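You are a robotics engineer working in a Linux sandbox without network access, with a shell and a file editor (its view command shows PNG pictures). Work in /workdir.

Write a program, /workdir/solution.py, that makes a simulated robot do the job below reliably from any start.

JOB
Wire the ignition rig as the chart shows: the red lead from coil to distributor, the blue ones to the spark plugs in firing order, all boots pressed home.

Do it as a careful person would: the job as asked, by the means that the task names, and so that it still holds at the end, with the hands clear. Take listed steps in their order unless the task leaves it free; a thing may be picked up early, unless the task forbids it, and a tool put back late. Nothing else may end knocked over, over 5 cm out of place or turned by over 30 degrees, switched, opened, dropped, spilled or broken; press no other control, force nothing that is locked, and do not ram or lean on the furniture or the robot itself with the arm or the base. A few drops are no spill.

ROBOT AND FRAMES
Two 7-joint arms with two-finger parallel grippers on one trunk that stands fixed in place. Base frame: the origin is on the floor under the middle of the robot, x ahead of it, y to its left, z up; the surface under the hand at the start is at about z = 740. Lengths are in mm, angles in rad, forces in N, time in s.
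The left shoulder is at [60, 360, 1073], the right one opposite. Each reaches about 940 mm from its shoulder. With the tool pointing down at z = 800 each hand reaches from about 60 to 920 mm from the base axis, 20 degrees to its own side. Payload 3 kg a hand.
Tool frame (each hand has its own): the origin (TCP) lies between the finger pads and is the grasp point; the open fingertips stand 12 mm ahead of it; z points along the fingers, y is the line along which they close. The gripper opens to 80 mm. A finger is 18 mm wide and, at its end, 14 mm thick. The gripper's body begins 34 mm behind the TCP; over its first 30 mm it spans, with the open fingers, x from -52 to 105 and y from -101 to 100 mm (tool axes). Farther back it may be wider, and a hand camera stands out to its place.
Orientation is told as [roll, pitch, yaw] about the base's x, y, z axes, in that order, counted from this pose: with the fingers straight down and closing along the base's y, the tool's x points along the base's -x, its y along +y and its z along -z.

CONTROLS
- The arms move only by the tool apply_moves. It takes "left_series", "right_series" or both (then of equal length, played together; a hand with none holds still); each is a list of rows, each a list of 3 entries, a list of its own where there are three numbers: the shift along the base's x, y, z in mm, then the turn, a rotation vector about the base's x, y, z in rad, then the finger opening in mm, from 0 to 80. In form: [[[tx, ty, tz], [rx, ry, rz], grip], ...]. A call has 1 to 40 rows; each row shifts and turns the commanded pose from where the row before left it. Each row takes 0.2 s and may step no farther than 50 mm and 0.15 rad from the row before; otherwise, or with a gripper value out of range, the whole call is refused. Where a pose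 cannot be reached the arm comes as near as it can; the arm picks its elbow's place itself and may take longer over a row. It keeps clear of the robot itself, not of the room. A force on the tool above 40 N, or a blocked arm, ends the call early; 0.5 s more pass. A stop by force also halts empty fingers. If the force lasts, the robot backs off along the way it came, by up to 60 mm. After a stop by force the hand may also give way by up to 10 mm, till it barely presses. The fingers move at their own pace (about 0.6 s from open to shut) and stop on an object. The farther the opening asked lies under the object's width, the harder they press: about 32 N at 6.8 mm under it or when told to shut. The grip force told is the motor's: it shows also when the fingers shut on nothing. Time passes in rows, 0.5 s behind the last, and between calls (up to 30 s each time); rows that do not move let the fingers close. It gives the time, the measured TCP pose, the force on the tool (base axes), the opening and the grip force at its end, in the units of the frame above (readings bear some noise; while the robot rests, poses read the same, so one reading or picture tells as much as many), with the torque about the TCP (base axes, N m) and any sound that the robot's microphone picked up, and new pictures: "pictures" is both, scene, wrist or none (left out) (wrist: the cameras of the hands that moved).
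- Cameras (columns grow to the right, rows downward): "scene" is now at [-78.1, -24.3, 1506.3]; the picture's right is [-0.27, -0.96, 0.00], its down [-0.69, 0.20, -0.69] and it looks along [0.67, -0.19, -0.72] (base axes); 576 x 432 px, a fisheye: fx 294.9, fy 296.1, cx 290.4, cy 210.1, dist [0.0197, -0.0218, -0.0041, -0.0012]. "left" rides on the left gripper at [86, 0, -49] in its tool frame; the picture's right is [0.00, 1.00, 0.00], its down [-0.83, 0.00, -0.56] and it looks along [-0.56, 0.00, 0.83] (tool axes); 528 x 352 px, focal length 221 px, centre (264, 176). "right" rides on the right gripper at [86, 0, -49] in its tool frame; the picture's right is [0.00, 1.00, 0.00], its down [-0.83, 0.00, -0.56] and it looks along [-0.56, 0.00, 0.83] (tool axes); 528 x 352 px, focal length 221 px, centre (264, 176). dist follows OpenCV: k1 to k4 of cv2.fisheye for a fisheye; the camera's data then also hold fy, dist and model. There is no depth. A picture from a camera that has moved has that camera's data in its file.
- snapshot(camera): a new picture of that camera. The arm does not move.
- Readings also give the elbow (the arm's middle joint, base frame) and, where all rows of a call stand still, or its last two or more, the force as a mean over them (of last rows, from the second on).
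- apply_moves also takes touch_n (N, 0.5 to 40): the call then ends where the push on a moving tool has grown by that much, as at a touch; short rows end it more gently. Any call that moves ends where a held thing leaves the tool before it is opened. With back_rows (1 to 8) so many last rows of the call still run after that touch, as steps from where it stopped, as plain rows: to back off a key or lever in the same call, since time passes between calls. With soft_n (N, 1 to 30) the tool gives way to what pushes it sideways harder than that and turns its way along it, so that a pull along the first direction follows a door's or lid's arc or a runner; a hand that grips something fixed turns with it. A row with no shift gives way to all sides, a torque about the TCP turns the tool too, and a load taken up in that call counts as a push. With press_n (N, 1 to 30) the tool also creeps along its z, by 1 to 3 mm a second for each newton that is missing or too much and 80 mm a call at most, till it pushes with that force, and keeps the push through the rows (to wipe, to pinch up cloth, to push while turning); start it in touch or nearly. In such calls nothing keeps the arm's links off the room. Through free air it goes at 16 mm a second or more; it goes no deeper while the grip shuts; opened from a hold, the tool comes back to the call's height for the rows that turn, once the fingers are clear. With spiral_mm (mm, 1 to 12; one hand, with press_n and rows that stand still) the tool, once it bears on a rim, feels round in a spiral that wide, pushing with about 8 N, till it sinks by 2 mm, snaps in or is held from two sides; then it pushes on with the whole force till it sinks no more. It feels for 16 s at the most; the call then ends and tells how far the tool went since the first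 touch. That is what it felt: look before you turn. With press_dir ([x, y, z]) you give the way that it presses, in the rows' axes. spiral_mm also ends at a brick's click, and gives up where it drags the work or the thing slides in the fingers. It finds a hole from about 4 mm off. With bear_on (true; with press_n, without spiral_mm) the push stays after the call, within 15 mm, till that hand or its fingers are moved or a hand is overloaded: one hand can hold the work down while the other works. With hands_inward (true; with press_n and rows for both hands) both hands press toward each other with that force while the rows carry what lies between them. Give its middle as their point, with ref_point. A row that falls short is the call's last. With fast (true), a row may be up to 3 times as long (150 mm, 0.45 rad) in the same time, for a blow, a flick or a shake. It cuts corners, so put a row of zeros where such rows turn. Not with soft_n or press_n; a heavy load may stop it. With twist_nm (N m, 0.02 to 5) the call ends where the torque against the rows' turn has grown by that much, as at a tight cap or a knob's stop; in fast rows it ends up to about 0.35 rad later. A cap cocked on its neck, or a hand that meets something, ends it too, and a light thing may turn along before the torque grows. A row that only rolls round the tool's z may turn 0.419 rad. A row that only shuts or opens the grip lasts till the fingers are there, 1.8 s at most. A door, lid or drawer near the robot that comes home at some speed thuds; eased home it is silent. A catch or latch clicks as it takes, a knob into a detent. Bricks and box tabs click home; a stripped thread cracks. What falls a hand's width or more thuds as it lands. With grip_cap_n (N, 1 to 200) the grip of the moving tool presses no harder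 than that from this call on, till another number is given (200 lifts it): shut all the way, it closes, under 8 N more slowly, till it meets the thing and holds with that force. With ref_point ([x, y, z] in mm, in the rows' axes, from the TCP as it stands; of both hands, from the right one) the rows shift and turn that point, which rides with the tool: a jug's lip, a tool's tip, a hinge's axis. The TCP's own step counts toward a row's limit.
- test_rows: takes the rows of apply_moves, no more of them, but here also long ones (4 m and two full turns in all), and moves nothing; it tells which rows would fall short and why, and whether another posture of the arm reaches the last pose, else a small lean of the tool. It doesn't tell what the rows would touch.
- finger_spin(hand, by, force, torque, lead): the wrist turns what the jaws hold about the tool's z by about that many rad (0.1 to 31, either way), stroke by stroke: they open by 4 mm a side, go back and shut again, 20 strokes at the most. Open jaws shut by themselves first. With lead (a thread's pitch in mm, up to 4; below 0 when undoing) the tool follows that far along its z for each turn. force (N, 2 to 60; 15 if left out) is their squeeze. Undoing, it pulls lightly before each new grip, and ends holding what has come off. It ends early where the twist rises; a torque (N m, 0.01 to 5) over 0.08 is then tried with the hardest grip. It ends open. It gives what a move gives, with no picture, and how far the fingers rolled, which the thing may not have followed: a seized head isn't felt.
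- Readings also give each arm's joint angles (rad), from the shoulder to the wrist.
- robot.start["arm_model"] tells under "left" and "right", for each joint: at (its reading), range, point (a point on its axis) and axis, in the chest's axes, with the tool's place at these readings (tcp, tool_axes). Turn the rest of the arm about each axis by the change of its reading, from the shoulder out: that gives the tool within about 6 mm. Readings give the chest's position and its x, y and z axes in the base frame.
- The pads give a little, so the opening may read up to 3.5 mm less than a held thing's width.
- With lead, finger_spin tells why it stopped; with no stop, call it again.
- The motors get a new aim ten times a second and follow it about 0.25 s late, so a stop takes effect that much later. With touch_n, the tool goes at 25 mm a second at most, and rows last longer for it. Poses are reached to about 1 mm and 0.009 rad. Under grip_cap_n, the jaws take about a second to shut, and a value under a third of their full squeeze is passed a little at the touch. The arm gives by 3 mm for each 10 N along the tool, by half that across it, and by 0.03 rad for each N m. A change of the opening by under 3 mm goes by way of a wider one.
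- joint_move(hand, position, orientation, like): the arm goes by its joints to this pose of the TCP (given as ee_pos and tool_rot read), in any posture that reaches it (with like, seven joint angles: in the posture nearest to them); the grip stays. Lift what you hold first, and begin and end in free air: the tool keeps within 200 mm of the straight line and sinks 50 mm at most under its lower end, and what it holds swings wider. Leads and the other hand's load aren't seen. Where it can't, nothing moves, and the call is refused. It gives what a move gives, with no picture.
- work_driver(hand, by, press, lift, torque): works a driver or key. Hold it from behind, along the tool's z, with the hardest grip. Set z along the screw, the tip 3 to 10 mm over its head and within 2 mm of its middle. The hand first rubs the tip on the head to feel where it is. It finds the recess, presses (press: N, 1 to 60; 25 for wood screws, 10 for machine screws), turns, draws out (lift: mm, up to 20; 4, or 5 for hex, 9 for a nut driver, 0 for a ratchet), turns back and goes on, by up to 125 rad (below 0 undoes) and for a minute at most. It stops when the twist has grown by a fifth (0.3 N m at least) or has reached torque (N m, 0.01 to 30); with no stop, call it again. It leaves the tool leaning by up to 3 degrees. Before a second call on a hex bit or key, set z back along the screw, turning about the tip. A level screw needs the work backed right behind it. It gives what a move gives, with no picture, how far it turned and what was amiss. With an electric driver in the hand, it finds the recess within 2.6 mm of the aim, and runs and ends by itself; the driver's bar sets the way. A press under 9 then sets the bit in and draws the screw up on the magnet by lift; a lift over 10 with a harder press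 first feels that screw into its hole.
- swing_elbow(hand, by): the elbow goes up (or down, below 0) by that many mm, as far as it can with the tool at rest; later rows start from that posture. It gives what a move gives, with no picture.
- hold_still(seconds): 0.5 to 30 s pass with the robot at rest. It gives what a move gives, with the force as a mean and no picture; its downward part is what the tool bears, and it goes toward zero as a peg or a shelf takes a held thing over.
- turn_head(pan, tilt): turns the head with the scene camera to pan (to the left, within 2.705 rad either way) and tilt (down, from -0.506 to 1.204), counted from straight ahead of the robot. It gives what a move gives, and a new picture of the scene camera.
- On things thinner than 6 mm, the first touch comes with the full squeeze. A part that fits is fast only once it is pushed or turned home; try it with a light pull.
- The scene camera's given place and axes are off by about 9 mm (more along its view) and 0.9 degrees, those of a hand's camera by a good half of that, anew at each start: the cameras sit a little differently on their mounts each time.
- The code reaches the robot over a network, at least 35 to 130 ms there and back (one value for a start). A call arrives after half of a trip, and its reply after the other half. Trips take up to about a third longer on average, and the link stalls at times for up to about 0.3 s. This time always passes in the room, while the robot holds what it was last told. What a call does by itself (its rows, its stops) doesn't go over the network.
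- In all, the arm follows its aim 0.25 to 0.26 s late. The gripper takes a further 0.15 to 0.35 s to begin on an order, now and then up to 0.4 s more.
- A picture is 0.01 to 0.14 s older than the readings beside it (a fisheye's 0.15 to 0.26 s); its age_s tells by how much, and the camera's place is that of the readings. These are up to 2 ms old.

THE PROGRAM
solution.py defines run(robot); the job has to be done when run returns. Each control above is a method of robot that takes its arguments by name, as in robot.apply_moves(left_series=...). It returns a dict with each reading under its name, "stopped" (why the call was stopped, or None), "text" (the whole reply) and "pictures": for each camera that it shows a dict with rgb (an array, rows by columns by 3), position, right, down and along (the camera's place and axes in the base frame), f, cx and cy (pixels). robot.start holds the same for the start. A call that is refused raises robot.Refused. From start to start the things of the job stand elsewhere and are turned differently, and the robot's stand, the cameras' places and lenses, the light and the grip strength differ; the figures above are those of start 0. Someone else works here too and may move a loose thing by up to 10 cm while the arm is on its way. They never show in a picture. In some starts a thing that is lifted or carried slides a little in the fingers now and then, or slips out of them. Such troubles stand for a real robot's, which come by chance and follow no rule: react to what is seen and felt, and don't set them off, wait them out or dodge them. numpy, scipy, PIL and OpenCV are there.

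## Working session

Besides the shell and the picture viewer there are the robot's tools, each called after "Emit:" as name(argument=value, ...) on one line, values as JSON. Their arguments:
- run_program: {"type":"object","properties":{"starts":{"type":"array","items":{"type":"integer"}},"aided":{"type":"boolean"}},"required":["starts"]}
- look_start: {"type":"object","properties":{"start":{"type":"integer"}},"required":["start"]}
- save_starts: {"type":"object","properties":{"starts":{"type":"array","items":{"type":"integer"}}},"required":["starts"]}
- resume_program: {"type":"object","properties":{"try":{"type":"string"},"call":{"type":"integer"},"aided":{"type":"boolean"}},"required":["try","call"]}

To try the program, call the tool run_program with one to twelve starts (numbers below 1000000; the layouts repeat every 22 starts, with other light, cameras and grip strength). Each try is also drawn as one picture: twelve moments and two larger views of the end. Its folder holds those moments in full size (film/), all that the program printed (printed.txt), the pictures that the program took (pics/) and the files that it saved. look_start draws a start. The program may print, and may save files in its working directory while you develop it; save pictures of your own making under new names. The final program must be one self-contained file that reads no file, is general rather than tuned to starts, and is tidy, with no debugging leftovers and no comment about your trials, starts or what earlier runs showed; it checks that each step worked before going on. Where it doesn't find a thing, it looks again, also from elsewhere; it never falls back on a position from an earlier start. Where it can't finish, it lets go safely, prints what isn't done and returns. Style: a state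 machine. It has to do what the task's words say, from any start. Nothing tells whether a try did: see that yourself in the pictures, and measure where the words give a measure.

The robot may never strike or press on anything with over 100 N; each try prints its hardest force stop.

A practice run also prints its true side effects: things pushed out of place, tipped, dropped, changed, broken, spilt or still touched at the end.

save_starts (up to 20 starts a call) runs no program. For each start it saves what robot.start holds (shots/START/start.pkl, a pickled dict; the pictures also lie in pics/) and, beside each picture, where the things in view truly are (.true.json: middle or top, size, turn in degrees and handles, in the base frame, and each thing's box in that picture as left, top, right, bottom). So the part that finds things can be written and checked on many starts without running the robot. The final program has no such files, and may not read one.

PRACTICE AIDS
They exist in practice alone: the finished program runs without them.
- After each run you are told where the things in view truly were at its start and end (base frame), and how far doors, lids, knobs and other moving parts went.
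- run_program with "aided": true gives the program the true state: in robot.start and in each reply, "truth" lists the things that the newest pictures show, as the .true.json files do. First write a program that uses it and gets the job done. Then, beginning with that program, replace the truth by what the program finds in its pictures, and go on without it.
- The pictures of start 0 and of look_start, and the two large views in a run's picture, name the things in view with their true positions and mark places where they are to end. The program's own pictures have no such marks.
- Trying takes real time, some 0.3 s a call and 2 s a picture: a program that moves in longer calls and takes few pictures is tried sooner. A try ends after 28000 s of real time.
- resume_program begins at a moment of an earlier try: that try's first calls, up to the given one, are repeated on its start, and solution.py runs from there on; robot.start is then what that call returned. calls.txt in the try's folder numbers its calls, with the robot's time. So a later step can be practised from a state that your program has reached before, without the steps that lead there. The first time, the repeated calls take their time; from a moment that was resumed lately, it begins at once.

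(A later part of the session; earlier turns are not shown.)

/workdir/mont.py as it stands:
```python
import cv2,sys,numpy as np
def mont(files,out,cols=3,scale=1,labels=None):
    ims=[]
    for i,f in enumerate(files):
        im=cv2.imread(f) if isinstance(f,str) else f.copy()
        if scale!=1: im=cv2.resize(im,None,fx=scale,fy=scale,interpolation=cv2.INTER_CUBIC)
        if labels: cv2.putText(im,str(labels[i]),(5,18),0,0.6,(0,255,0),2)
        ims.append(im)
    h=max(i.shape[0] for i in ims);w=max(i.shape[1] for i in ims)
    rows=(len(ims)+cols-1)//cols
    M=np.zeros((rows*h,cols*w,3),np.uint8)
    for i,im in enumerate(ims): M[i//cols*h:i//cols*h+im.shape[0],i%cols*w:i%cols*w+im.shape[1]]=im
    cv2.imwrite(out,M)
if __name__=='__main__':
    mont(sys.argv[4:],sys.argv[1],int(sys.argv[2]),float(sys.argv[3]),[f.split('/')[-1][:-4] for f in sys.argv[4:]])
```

View /workdir/v/a.png

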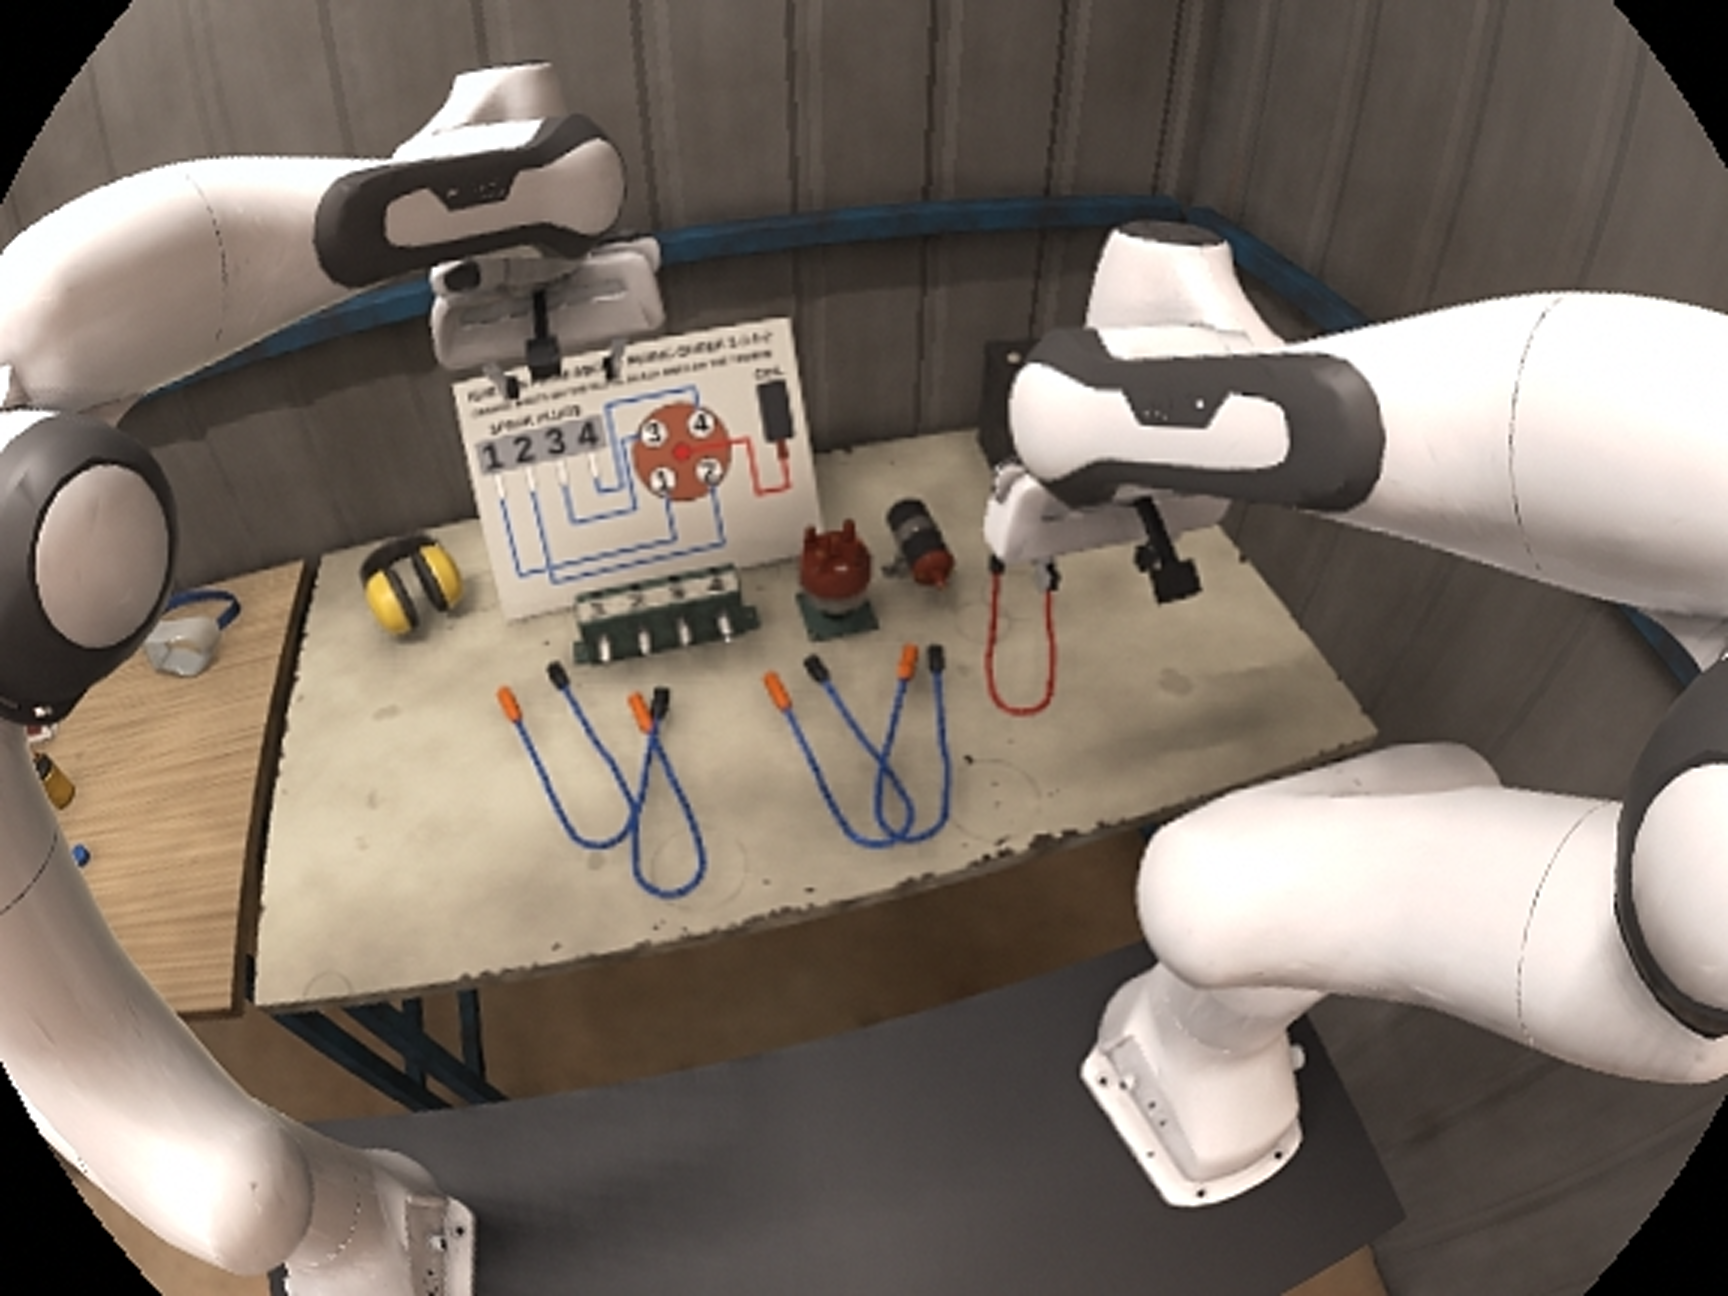

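View /workdir/v/b.png

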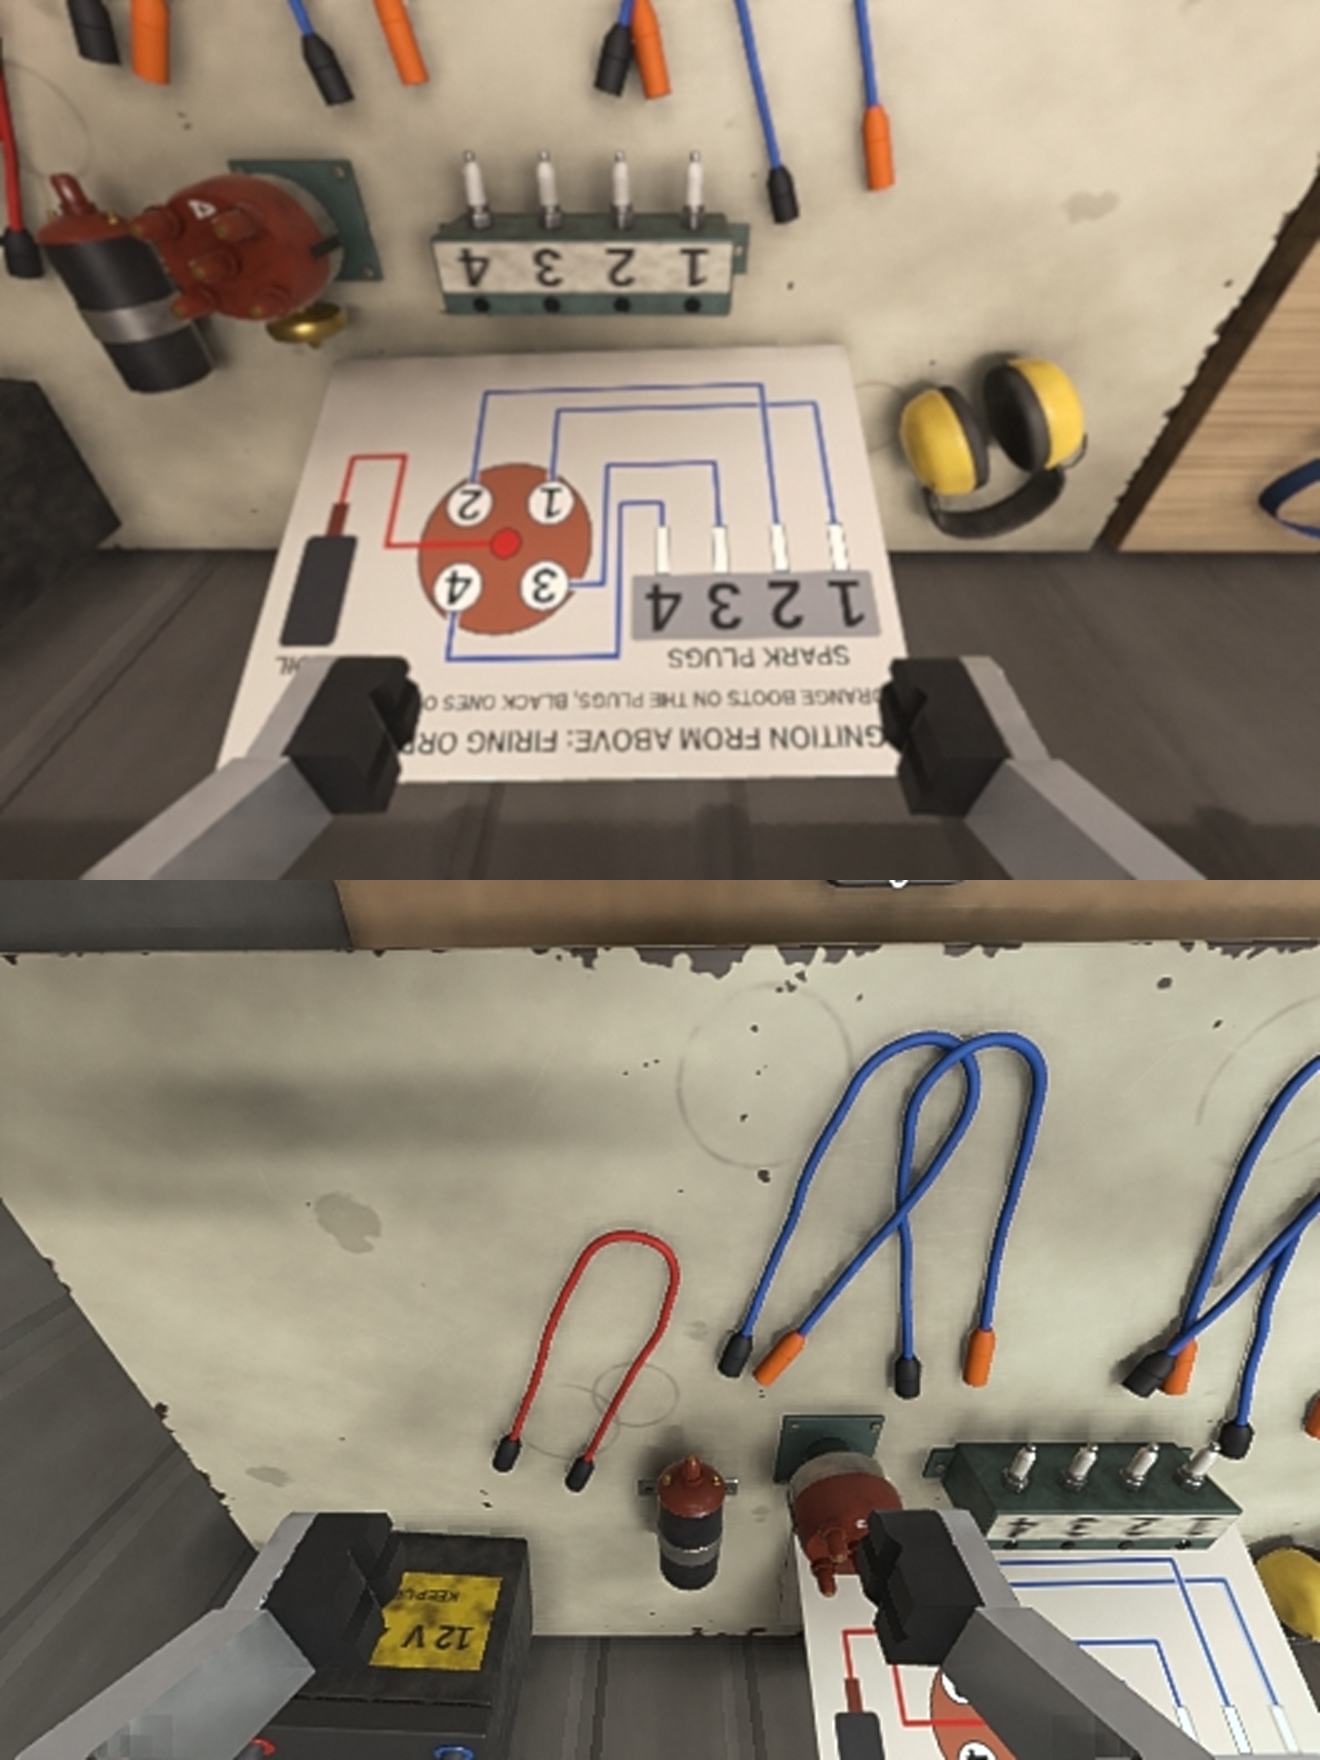

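View /workdir/v/scene0.png

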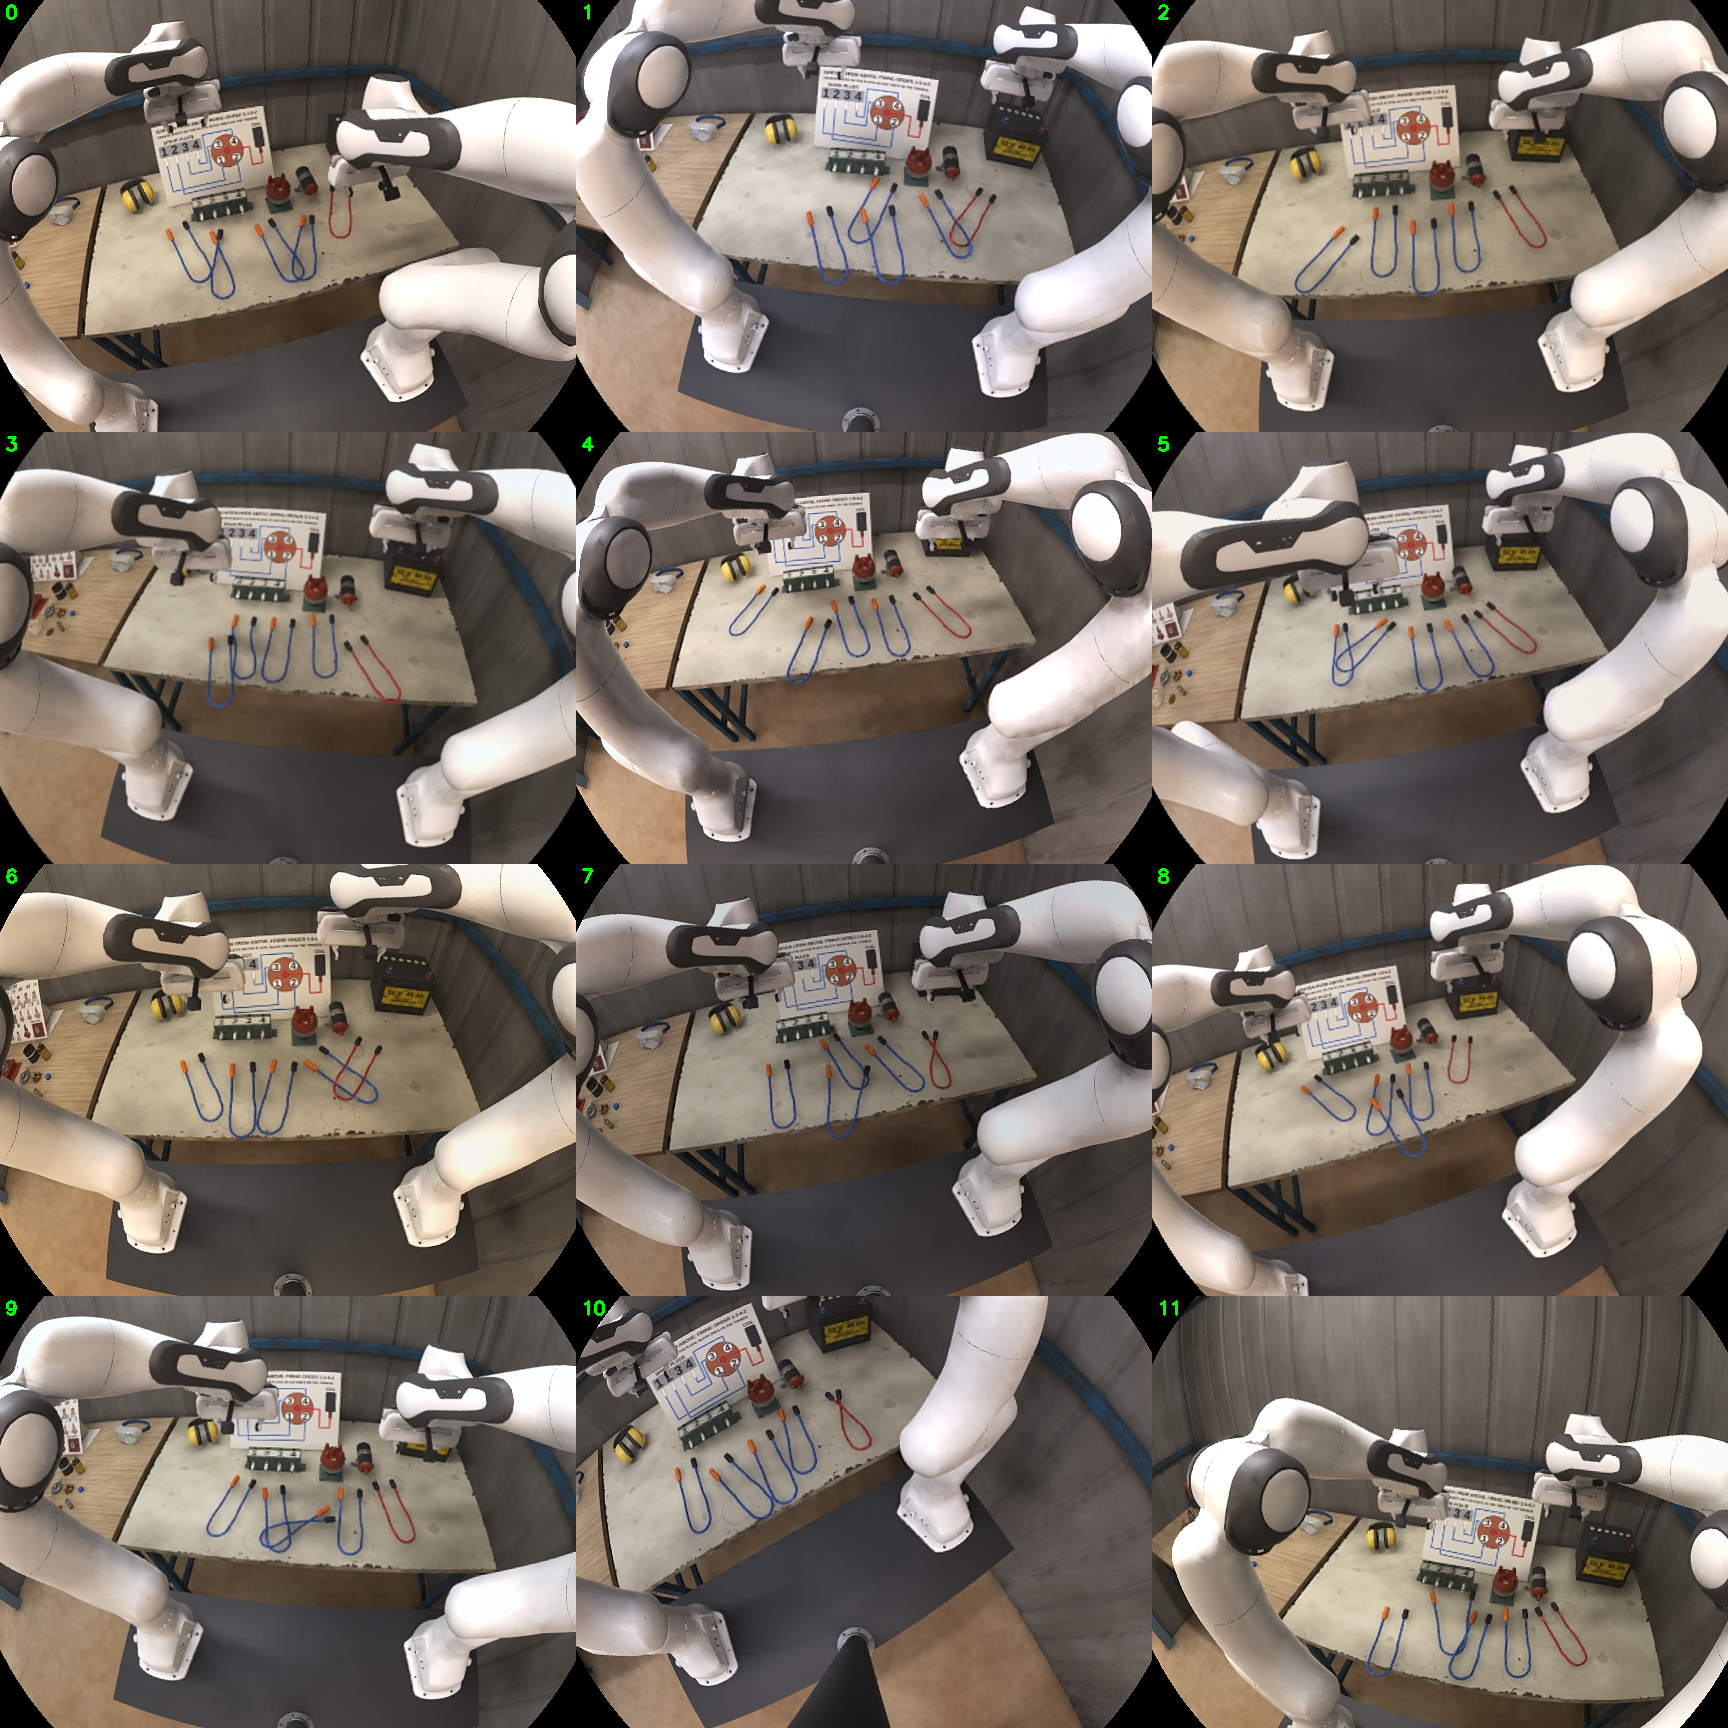

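View /workdir/v/scene1.png

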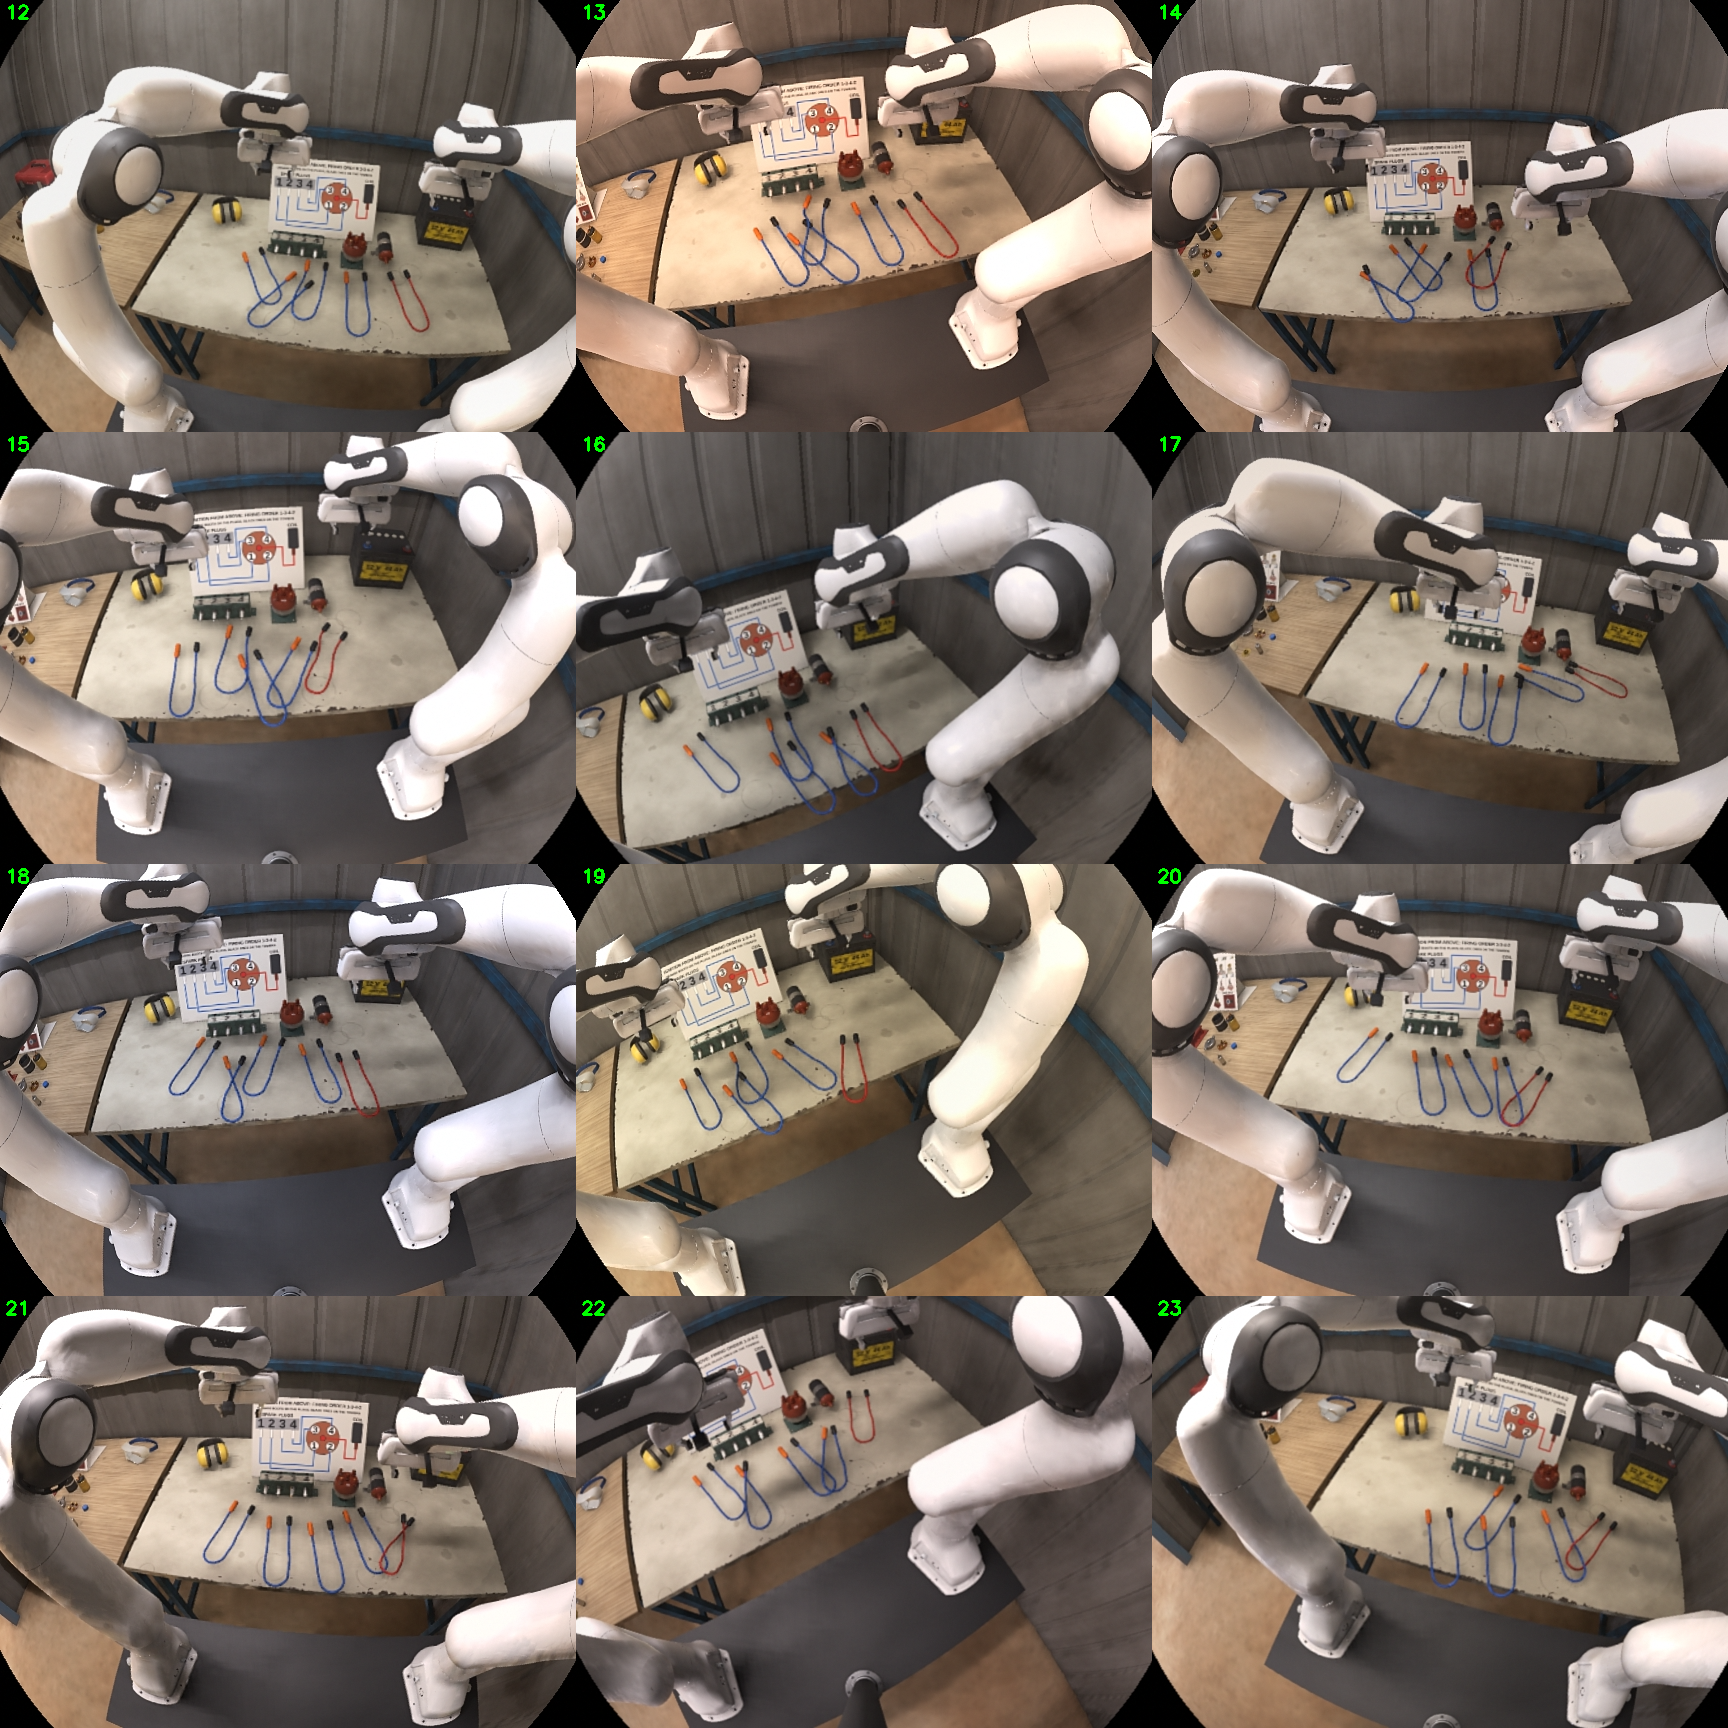

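```bash
cd /workdir; python3 -c "
import json,pickle
for s in list(range(24)):
    T={}
    for c in ['scene','left','right']:
        for t in json.load(open(f'shots/{s}/pics/000_{c}.true.json'))['things']:
            T[(t['name'],tuple(t['centre']))]=t
    d=pickle.load(open(f'shots/{s}/start.pkl','rb'))
    o=''
    for (n,c),t in T.items():
        if 'lead' in n: continue
        o+=' %s(%d,%d,%d|%d)'%(n[0] if 'boot' in n else n,*c,t.get('yaw',0))
    print(s,o)
    print('   ',d['left_tool_rot'],d['right_tool_rot'],d['chest position'],[round(d['pictures'][c]['f']) for c in ['scene','left','right']])
"
cat > solution.py <<'E'
import numpy as np, pickle
from scipy.spatial.transform import Rotation as Rot
R0=np.diag([-1.,1,-1])
def Rof(rpy): return Rot.from_euler('xyz',rpy).as_matrix()@R0
class S: pass
def run(robot):
    st=S(); st.r=robot.start; pics=[]
    def go(h,p,rpy,g=80):
        p0=np.array(st.r[h+'_ee_pos']);Ra=Rof(st.r[h+'_tool_rot'])
        rv=Rot.from_matrix(Rof(rpy)@Ra.T).as_rotvec(); d=np.array(p)-p0
        n=int(max(np.linalg.norm(d)/40,np.linalg.norm(rv)/.12))+1
        rows=[[list(d/n),list(rv/n),g]]*n+[[[0,0,0],[0,0,0],g]]*2
        st.r=robot.apply_moves(**{h+'_series':rows})
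        print(h,p,rpy,'->',st.r[h+'_ee_pos'],st.r[h+'_tool_rot'],st.r['stopped'])
    def snap(c):
        r=robot.snapshot(camera=c); pics.append((c,r['pictures'][c],{k:v for k,v in st.r.items() if k!='pictures'}))
        return r
    go('left',[450,350,1050],[0,0,0])
    go('right',[450,-500,1050],[0,0,0])
    r=snap('scene'); print(r.keys(), r['text']); print(st.r['text']); print(r.get('truth'))
    for p,rpy in [([600,-200,1000],[0,0,0]),([640,-200,950],[0,0,0]),([700,-200,980],[0,0.3,0]),([600,-200,900],[0,-.3,0]),([620,-280,940],[0,0,0.6]),([620,-120,940],[0,0,-0.6]),
        ([620,-330,900],[0,0,0]),([620,-400,880],[0,0,0.8]),([600,-330,860],[0,0,0]),([600,-330,950],[0,0,0]),
        ([600,0,950],[0,0,0]),([620,0,860],[0,0,0]),([600,-60,840],[0,0,0.6]),([600,60,840],[0,0,-0.6]),([560,-140,830],[0,0,0]),([560,-164,790],[0,0,0])]:
        go('right',p,rpy); snap('right')
    pickle.dump(pics,open('pics.pkl','wb'))
E
```

```text
0  b(635,128,749|-71) o(608,188,748|-71) b(559,16,755|72) o(554,37,750|103) b(564,-164,749|-77) o(547,-114,748|-81) b(543,-297,749|-106) o(546,-263,749|-118) b(649,-486,749|-114) b(676,-426,749|-114) wiring chart(853,-12,873|-88)
    [0.0, 0.0, 0.0] [0.0, 0.0, 0.0] [0.1, 0.1, 1073.2] [295, 221, 221]
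1  b(424,158,749|-67) o(392,216,748|-67) b(447,-34,749|-78) o(418,50,750|-71) b(540,-34,749|-108) o(553,31,748|-108) b(530,-187,749|-64) o(499,-136,748|-65) b(533,-376,749|-122) b(557,-329,750|-124) wiring chart(794,55,873|-97)
    [0.0, 0.0, 0.0] [0.0, 0.0, 0.0] [-0.0, -0.1, 1073.0] [295, 221, 221]
2  b(419,231,749|-127) o(453,288,748|-127) b(524,101,749|-90) o(517,167,748|-90) b(459,-22,749|-90) o(453,44,748|-90) b(518,-149,749|-91) o(513,-83,748|-91) b(580,-308,749|-72) b(560,-245,749|-72) wiring chart(800,78,873|-87)
    [0.0, 0.0, 0.0] [0.0, 0.0, 0.0] [-0.1, -0.1, 1073.0] [295, 221, 221]
3  b(494,255,749|-76) o(472,318,748|-76) b(585,194,749|-92) o(581,260,748|-91) b(590,60,749|-91) o(585,126,748|-91) b(628,-75,749|-85) o(615,-10,748|-85) b(550,-189,749|-60) b(516,-132,749|-60)
    [0.0, 0.0, 0.0] [0.0, 0.0, 0.0] [0.0, -0.0, 1073.1] [295, 221, 221]
4  b(758,235,749|-121) o(786,295,748|-121) b(563,40,749|-111) o(580,104,748|-111) b(659,-52,749|-81) o(641,12,748|-81) b(640,-196,749|-86) o(628,-131,748|-86) b(672,-350,749|-65) b(644,-290,749|-65) wiring chart(944,48,873|-94)
    [0.0, 0.0, 0.0] [0.0, 0.0, 0.0] [-0.1, -0.1, 1073.1] [295, 221, 221]
5  b(636,169,749|-83) o(630,204,748|-93) b(607,8,749|-134) o(629,40,749|-142) b(571,-122,749|-91) o(565,-56,748|-91) b(588,-251,749|-79) o(568,-188,748|-79) b(631,-362,749|-62) b(600,-304,749|-62) car battery(910,-550,835|-96)
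    [0.0, 0.0, 0.002] [0.0, 0.0, 0.0] [0.0, 0.0, 1073.0] [295, 221, 221]
6  b(516,281,749|-64) o(480,337,748|-64) b(472,108,749|-86) o(461,173,748|-86) b(468,-22,749|-102) o(475,44,748|-102) b(534,-124,751|-49) o(476,-76,748|-44) b(532,-306,749|-124) b(571,-243,749|-120) wiring chart(784,51,873|-86)
    [0.0, 0.0, 0.0] [0.0, 0.0, 0.0] [-0.1, 0.2, 1073.1] [295, 221, 221]
7  b(584,120,749|-87) o(574,186,748|-87) b(490,-133,756|-117) o(520,-14,748|-97) b(668,-67,749|-71) o(644,-17,748|-73) b(615,-220,749|-67) o(583,-168,748|-67) b(595,-415,750|64) b(605,-380,749|95)
    [0.0, 0.0, 0.0] [0.0, 0.0, 0.0] [0.1, 0.0, 1073.0] [295, 221, 221]
8  b(738,126,749|-58) o(697,178,748|-58) b(557,-143,749|-87) o(539,-54,753|-76) b(634,-136,749|-110) o(649,-81,748|-111) b(650,-270,749|-104) o(659,-204,748|-104) b(728,-484,749|-119) b(759,-426,749|-119) ear defenders(950,330,781|-65)
    [0.0, 0.0, 0.0] [0.0, 0.0, 0.0] [-0.0, 0.1, 1073.1] [295, 221, 221]
9  b(573,214,749|-105) o(583,279,748|-105) b(553,103,749|-80) o(534,162,748|-78) b(445,-54,750|12) o(476,-33,749|45) b(559,-158,749|-91) o(553,-92,748|-91) b(614,-284,749|-76) b(598,-220,749|-76) wiring chart(862,128,873|-88)
    [0.0, 0.0, 0.0] [0.0, 0.0, 0.0] [-0.0, 0.1, 1073.1] [295, 221, 221]
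10  b(528,184,749|-92) o(523,251,748|-92) b(471,70,749|-72) o(444,130,748|-72) b(474,-75,749|-92) o(469,-9,748|-92) b(517,-185,749|-96) o(525,-138,748|-101) b(501,-333,750|67) b(511,-306,749|98) wiring chart(782,8,873|-88)
    [0.0, 0.0, 0.0] [0.0, 0.0, 0.0] [0.1, -0.0, 1073.0] [295, 221, 221]
11  b(489,292,749|-84) o(474,357,748|-84) b(622,94,750|-90) o(582,223,748|-66) b(535,25,749|-96) o(532,74,748|-98) b(579,-93,749|-82) o(564,-29,748|-82) b(628,-199,749|-60) b(596,-141,749|-60) wiring chart(851,107,873|-95)
    [0.0, 0.0, 0.0] [0.0, 0.0, 0.0] [-0.1, -0.2, 1073.1] [295, 221, 221]
12  b(691,223,749|-61) o(650,276,748|-60) b(563,35,749|-123) o(589,100,750|-121) b(654,-16,749|-91) o(648,50,748|-93) b(624,-156,749|-87) o(613,-90,748|-87) b(655,-315,749|-75) b(638,-251,749|-75) wiring chart(910,19,873|-88)
    [0.0, 0.0, 0.002] [0.0, 0.0, 0.002] [0.0, 0.0, 1073.2] [295, 221, 221]
13  b(482,162,749|-64) o(447,219,748|-64) b(451,57,749|-53) o(406,105,748|-53) b(517,-11,749|-115) o(539,51,748|-113) b(496,-165,749|-79) o(477,-102,748|-79) b(480,-312,749|-73) b(461,-249,749|-73) wiring chart(809,6,873|-94)
    [0.0, 0.0, 0.0] [0.0, 0.0, 0.0] [-0.1, -0.1, 1072.8] [295, 221, 221]
14  b(555,229,764|120) o(540,230,749|149) b(701,100,749|-57) o(663,148,748|-54) b(627,-42,749|-119) o(666,47,750|-111) b(642,-187,749|-90) o(634,-121,748|-90) b(673,-263,749|-120) b(706,-207,749|-121)
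    [0.0, 0.0, 0.0] [0.0, 0.0, 0.0] [0.2, 0.1, 1072.9] [295, 221, 221]
15  b(476,226,749|-89) o(467,292,748|-89) b(435,28,749|-67) o(415,77,748|-72) b(528,58,749|-100) o(532,124,748|-100) b(456,-145,749|-116) o(471,-90,748|-120) b(490,-247,749|-128) b(530,-195,749|-128) car battery(810,-450,835|-96)
    [0.0, 0.0, 0.0] [0.0, 0.0, 0.0] [0.0, 0.1, 1073.1] [295, 221, 221]
16  b(567,242,749|-62) o(530,297,748|-62) b(417,-41,749|-76) o(394,21,748|-76) b(527,-63,749|-92) o(523,3,748|-92) b(407,-166,757|83) o(399,-147,749|113) b(450,-305,749|-89) b(440,-260,749|-97) wiring chart(815,6,873|-88)
    [0.0, 0.0, 0.0] [0.0, 0.0, 0.0] [0.0, 0.1, 1072.9] [295, 221, 221]
17  b(551,177,749|-98) o(554,244,748|-99) b(599,42,749|-83) o(585,106,748|-83) b(562,-83,749|-93) o(559,-16,748|-93) b(595,-77,750|161) o(637,-96,749|169) b(693,-277,749|-13) b(660,-261,749|-24)
    [0.0, 0.0, 0.0] [0.0, 0.0, 0.0] [0.0, -0.2, 1072.9] [295, 221, 221]
18  b(648,165,749|-117) o(673,227,748|-117) b(565,75,749|68) o(562,125,750|105) b(632,-65,749|-113) o(648,-1,748|-112) b(611,-196,749|-83) o(589,-133,748|-83) b(544,-312,749|-85) b(540,-250,749|-85) wiring chart(896,104,873|-89)
    [0.0, 0.0, 0.0] [0.0, 0.0, 0.0] [-0.1, -0.0, 1072.9] [295, 221, 221]
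19  b(636,247,749|-75) o(612,309,748|-75) b(538,94,749|-69) o(508,153,748|-69) b(652,43,750|-79) o(633,106,748|-79) b(598,-96,749|-65) o(567,-42,748|-68) b(520,-258,750|66) b(504,-300,750|73) car battery(910,-450,835|-96)
    [0.0, 0.0, 0.0] [0.0, 0.0, 0.0] [0.1, -0.0, 1073.0] [295, 221, 221]
20  b(612,291,749|-111) o(628,355,748|-111) b(561,120,749|-72) o(534,181,748|-72) b(567,10,749|-64) o(532,66,748|-64) b(550,-122,750|-75) o(537,-85,748|-84) b(505,-265,749|-118) b(527,-233,749|-127) wiring chart(845,67,873|-84)
    [0.0, 0.0, 0.0] [0.0, 0.0, 0.0] [0.1, -0.0, 1073.1] [295, 221, 221]
21  b(563,209,749|-105) o(574,274,748|-105) b(527,73,749|-86) o(516,139,748|-86) b(522,-62,749|-78) o(501,1,748|-78) b(587,-171,749|-67) o(564,-118,748|-72) b(559,-341,750|50) b(569,-318,751|80) wiring chart(832,29,873|-90)
    [0.0, 0.0, 0.0] [0.0, 0.0, 0.0] [0.0, -0.1, 1072.9] [295, 221, 221]
22  b(635,128,749|-71) o(608,188,748|-71) b(559,16,755|72) o(554,37,750|103) b(564,-164,749|-77) o(547,-114,748|-81) b(543,-297,749|-106) o(546,-263,749|-118) b(649,-486,749|-114) b(676,-426,749|-114)
    [0.0, 0.0, 0.0] [0.0, 0.0, 0.0] [-0.1, -0.0, 1073.1] [295, 221, 221]
23  b(424,158,749|-67) o(392,216,748|-67) b(447,-34,749|-78) o(418,50,750|-71) b(540,-34,749|-108) o(553,31,748|-108) b(530,-188,749|-64) o(499,-136,748|-65) b(532,-376,749|-122) b(557,-329,750|-124) wiring chart(794,55,873|-97)
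    [0.0, 0.0, 0.0] [0.0, 0.0, 0.0] [-0.2, 0.1, 1073.1] [295, 221, 221]
```

Emit:
run_program(starts=[0], aided=true)

```text
start 0: the program ran to its end; ended at 41 s after 35 calls; force stops 0; side effects: none; picture: runs/004_start0/film.png
truly, at the start (base frame, mm): blue ignition lead middle [499.0, 115.0, 744.0]; black tower boot middle [635.0, 128.0, 749.0], turned -71.0 degrees; orange plug boot middle [608.0, 188.0, 748.0], turned -71.0 degrees; blue ignition lead middle [431.0, 33.0, 747.0]; black tower boot middle [559.0, 16.0, 755.0], turned 72.0 degrees; orange plug boot middle [554.0, 37.0, 750.0], turned 103.0 degrees; blue ignition lead middle [429.0, -164.0, 746.0]; black tower boot middle [564.0, -164.0, 749.0], turned -77.0 degrees; orange plug boot middle [547.0, -114.0, 748.0], turned -81.0 degrees; blue ignition lead middle [424.0, -233.0, 746.0]; black tower boot middle [543.0, -297.0, 749.0], turned -106.0 degrees; orange plug boot middle [546.0, -263.0, 749.0], turned -118.0 degrees; red ignition lead middle [544.0, -403.0, 744.0]; black tower boot middle [649.0, -486.0, 749.0], turned -114.0 degrees; black tower boot middle [676.0, -426.0, 749.0], turned -114.0 degrees; wiring chart middle [853.0, -12.0, 873.0], turned -88.0 degrees
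truly, at the end (base frame, mm): blue ignition lead middle [499.0, 115.0, 744.0]; black tower boot middle [635.0, 128.0, 749.0], turned -71.0 degrees; orange plug boot middle [608.0, 188.0, 748.0], turned -71.0 degrees; blue ignition lead middle [431.0, 33.0, 747.0]; black tower boot middle [559.0, 16.0, 755.0], turned 72.0 degrees; orange plug boot middle [554.0, 37.0, 750.0], turned 103.0 degrees; blue ignition lead middle [429.0, -164.0, 746.0]; black tower boot middle [564.0, -164.0, 749.0], turned -77.0 degrees; orange plug boot middle [547.0, -114.0, 748.0], turned -81.0 degrees; blue ignition lead middle [424.0, -233.0, 746.0]; black tower boot middle [543.0, -297.0, 749.0], turned -106.0 degrees; orange plug boot middle [546.0, -263.0, 749.0], turned -118.0 degrees; red ignition lead middle [544.0, -403.0, 744.0]; black tower boot middle [676.0, -426.0, 749.0], turned -114.0 degrees; wiring chart middle [853.0, -12.0, 873.0], turned -88.0 degrees
]}, {'name': 'orange plug boot', 'centre': [547.0, -114.0, 748.0], 'size': [17.0, 16.0, 50.0], 'yaw': -81.0, 'tilt': 90, 'foot_top_z': [740.0, 756.0]}, {'name': 'blue ignition lead', 'centre': [424.0, -233.0, 746.0], 'corners': [[335.0, -221.0, 743.0], [527.0, -292.0, 749.0], [526.0, -253.0, 750.0], [351.0, -178.0, 745.0]], 'top_z': 751.0}, {'name': 'black tower boot', 'centre': [543.0, -297.0, 749.0], 'size': [19.0, 18.0, 36.0], 'yaw': -106.0, 'tilt': 90, 'foot_top_z': [740.0, 758.0]}, {'name': 'orange plug boot', 'centre': [546.0, -263.0, 749.0], 'size': [17.0, 16.0, 50.0], 'yaw': -118.0, 'tilt': 87, 'foot_top_z': [740.0, 759.0]}, {'name': 'red ignition lead', 'centre': [544.0, -403.0, 744.0], 'corners': [[450.0, -387.0, 744.0], [634.0, -479.0, 749.0], [661.0, -419.0, 749.0], [469.0, -345.0, 744.0]], 'top_z': 749.0},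 {'name': 'black tower boot', 'centre': [649.0, -486.0, 749.0], 'size': [19.0, 18.0, 36.0], 'yaw': -114.0, 'tilt': 90, 'foot_top_z': [740.0, 758.0]}, {'name': 'black tower boot', 'centre': [676.0, -426.0, 749.0], 'size': [19.0, 18.0, 36.0], 'yaw': -114.0, 'tilt': 90, 'foot_top_z': [740.0, 758.0]}]
right [600, -200, 1000] [0, 0, 0] -> [598.7, -199.1, 1001.1] [0.0, 0.0, 0.002] None
right [640, -200, 950] [0, 0, 0] -> [638.3, -200.6, 952.5] [0.0, 0.002, -0.009] None
right [700, -200, 980] [0, 0.3, 0] -> [700.6, -200.4, 978.5] [0.002, 0.3, 0.002] None
right [600, -200, 900] [0, -0.3, 0] -> [602.0, -198.5, 900.2] [0.002, -0.302, 0.003] None
right [620, -280, 940] [0, 0, 0.6] -> [619.4, -282.0, 939.2] [-0.005, 0.0, 0.601] None
right [620, -120, 940] [0, 0, -0.6] -> [620.3, -117.8, 940.1] [0.0, -0.002, -0.599] None
right [620, -330, 900] [0, 0, 0] -> [618.9, -332.7, 900.0] [0.0, 0.004, -0.005] None
right [620, -400, 880] [0, 0, 0.8] -> [621.3, -399.3, 879.5] [0.002, -0.003, 0.799] None
right [600, -330, 860] [0, 0, 0] -> [600.5, -329.2, 859.2] [0.002, 0.003, 0.0] None
right [600, -330, 950] [0, 0, 0] -> [600.4, -329.7, 950.0] [-0.002, -0.002, 0.002] None
right [600, 0, 950] [0, 0, 0] -> [601.2, -2.6, 951.9] [-0.002, -0.002, 0.002] None
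right [620, 0, 860] [0, 0, 0] -> [617.6, 0.5, 858.3] [0.004, 0.002, 0.002] None
right [600, -60, 840] [0, 0, 0.6] -> [599.9, -58.3, 841.5] [-0.004, 0.0, 0.599] None
right [600, 60, 840] [0, 0, -0.6] -> [601.3, 60.0, 839.3] [0.0, 0.005, -0.601] None
right [560, -140, 830] [0, 0, 0] -> [559.9, -137.5, 832.3] [0.002, -0.007, -0.005] None
right [560, -164, 790] [0, 0, 0] -> [559.5, -165.1, 791.2] [0.003, 0.0, 0.005] None
```

```bash
cd /workdir; ls runs/004_start0 runs/004_start0/pics | head -30; head -c 1800 runs/004_start0/printed.txt; python3 mont.py v/a.png 2 1.7 $(ls runs/004_start0/pics/*right.png | head -6);  python3 mont.py v/b.png 2 1.7 $(ls runs/004_start0/pics/*right.png | tail -n +7 | head -4); python3 mont.py v/c.png 2 1.7 $(ls runs/004_start0/pics/*right.png | tail -n 6)
```

```text
runs/004_start0:
calls.txt
film
film.png
pics
pics.pkl
printed.txt
solution.py

runs/004_start0/pics:
000_left.json
000_left.png
000_right.json
000_right.png
000_scene.json
000_scene.png
003_scene.json
003_scene.png
005_right.json
005_right.png
007_right.json
007_right.png
010_right.json
010_right.png
012_right.json
012_right.png
014_right.json
014_right.png
017_right.json
017_right.png
left [450, 350, 1050] [0, 0, 0] -> [451.8, 349.8, 1051.8] [0.0, 0.0, 0.0] None
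right [450, -500, 1050] [0, 0, 0] -> [451.2, -500.6, 1048.3] [0.0, 0.0, 0.002] None
dict_keys(['stopped', 'text', 'taken', 'truth', 'pictures']) taken
time_s: 5.0
left_ee_pos: [452.0, 349.6, 1051.8]
left_tool_rot: [0.0, 0.0, 0.0]
left_force: [-0.5, 0.5, -0.5]
left_mean force: [-0.6, -0.31, -0.05]
left_wrist_torque: [0.02, 0.02, -0.01]
left_width: 80.3
left_grip_force: 0.2
left_joint angles: [0.199, -0.463, -0.164, 2.587, -0.086, 1.014, 0.098]
left_elbow: [-4.3, 389.2, 1393.7]
right_ee_pos: [451.2, -500.6, 1048.3]
right_tool_rot: [0.0, 0.0, 0.002]
right_force: [-0.4, -0.9, 0.0]
right_mean force: [0.38, -0.43, 0.11]
right_wrist_torque: [0.0, 0.0, 0.0]
right_width: 79.9
right_grip_force: 0.0
right_joint angles: [-0.208, -0.377, -0.133, 2.525, -0.058, 0.991, -0.3]
right_elbow: [18.4, -361.0, 1394.1]
right joints allow a turn about the tool's z of: [3.142, -4.014]
chest position: [0.1, -0.0, 1073.2]
chest axes: [[1.0, 0.0, 0.0], [0.0, 1.0, 0.0], [0.0, 0.0, 1.0]]
head pan, tilt: [-0.276, 0.805]
[{'name': 'blue ignition lead', 'centre': [499.0, 115.0, 744.0], 'corners': [[407.0, 111.0, 744.0], [423.0, 68.0, 744.0], [620.0, 123.0, 749.0], [586.0, 181.0, 748.0]], 'top_z': 749.0}, {'name': 'black tower boot', 'centre': [635.0, 128.0, 749.0], 'size': [19.0, 18.0, 36.0], 'yaw': -71.0, 'tilt': 90, 'foot_top_z': [740.0, 758.0]}, {'name': 'orange plug boot', 'centre': [608.0, 188.0, 748.0], 'size': [17.0, 16.0, 50.0], 'yaw': -71.0, 'tilt': 90, 'foot_top_z': [740.0, 756.0]}, {'name': 'blue ignition lead', 'centre': [431.0, 33.0, 747.0], 'corners': [[345.0, 58.0, 744.0], [343.0, 13.0, 744.0], [544.0, 21.0, 753.0], [544.0, 21.0, 753.0]], 'top_z': 754.0}, {'name': 'black tower boot', 'centre': [559.0, 16.0, 755
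```

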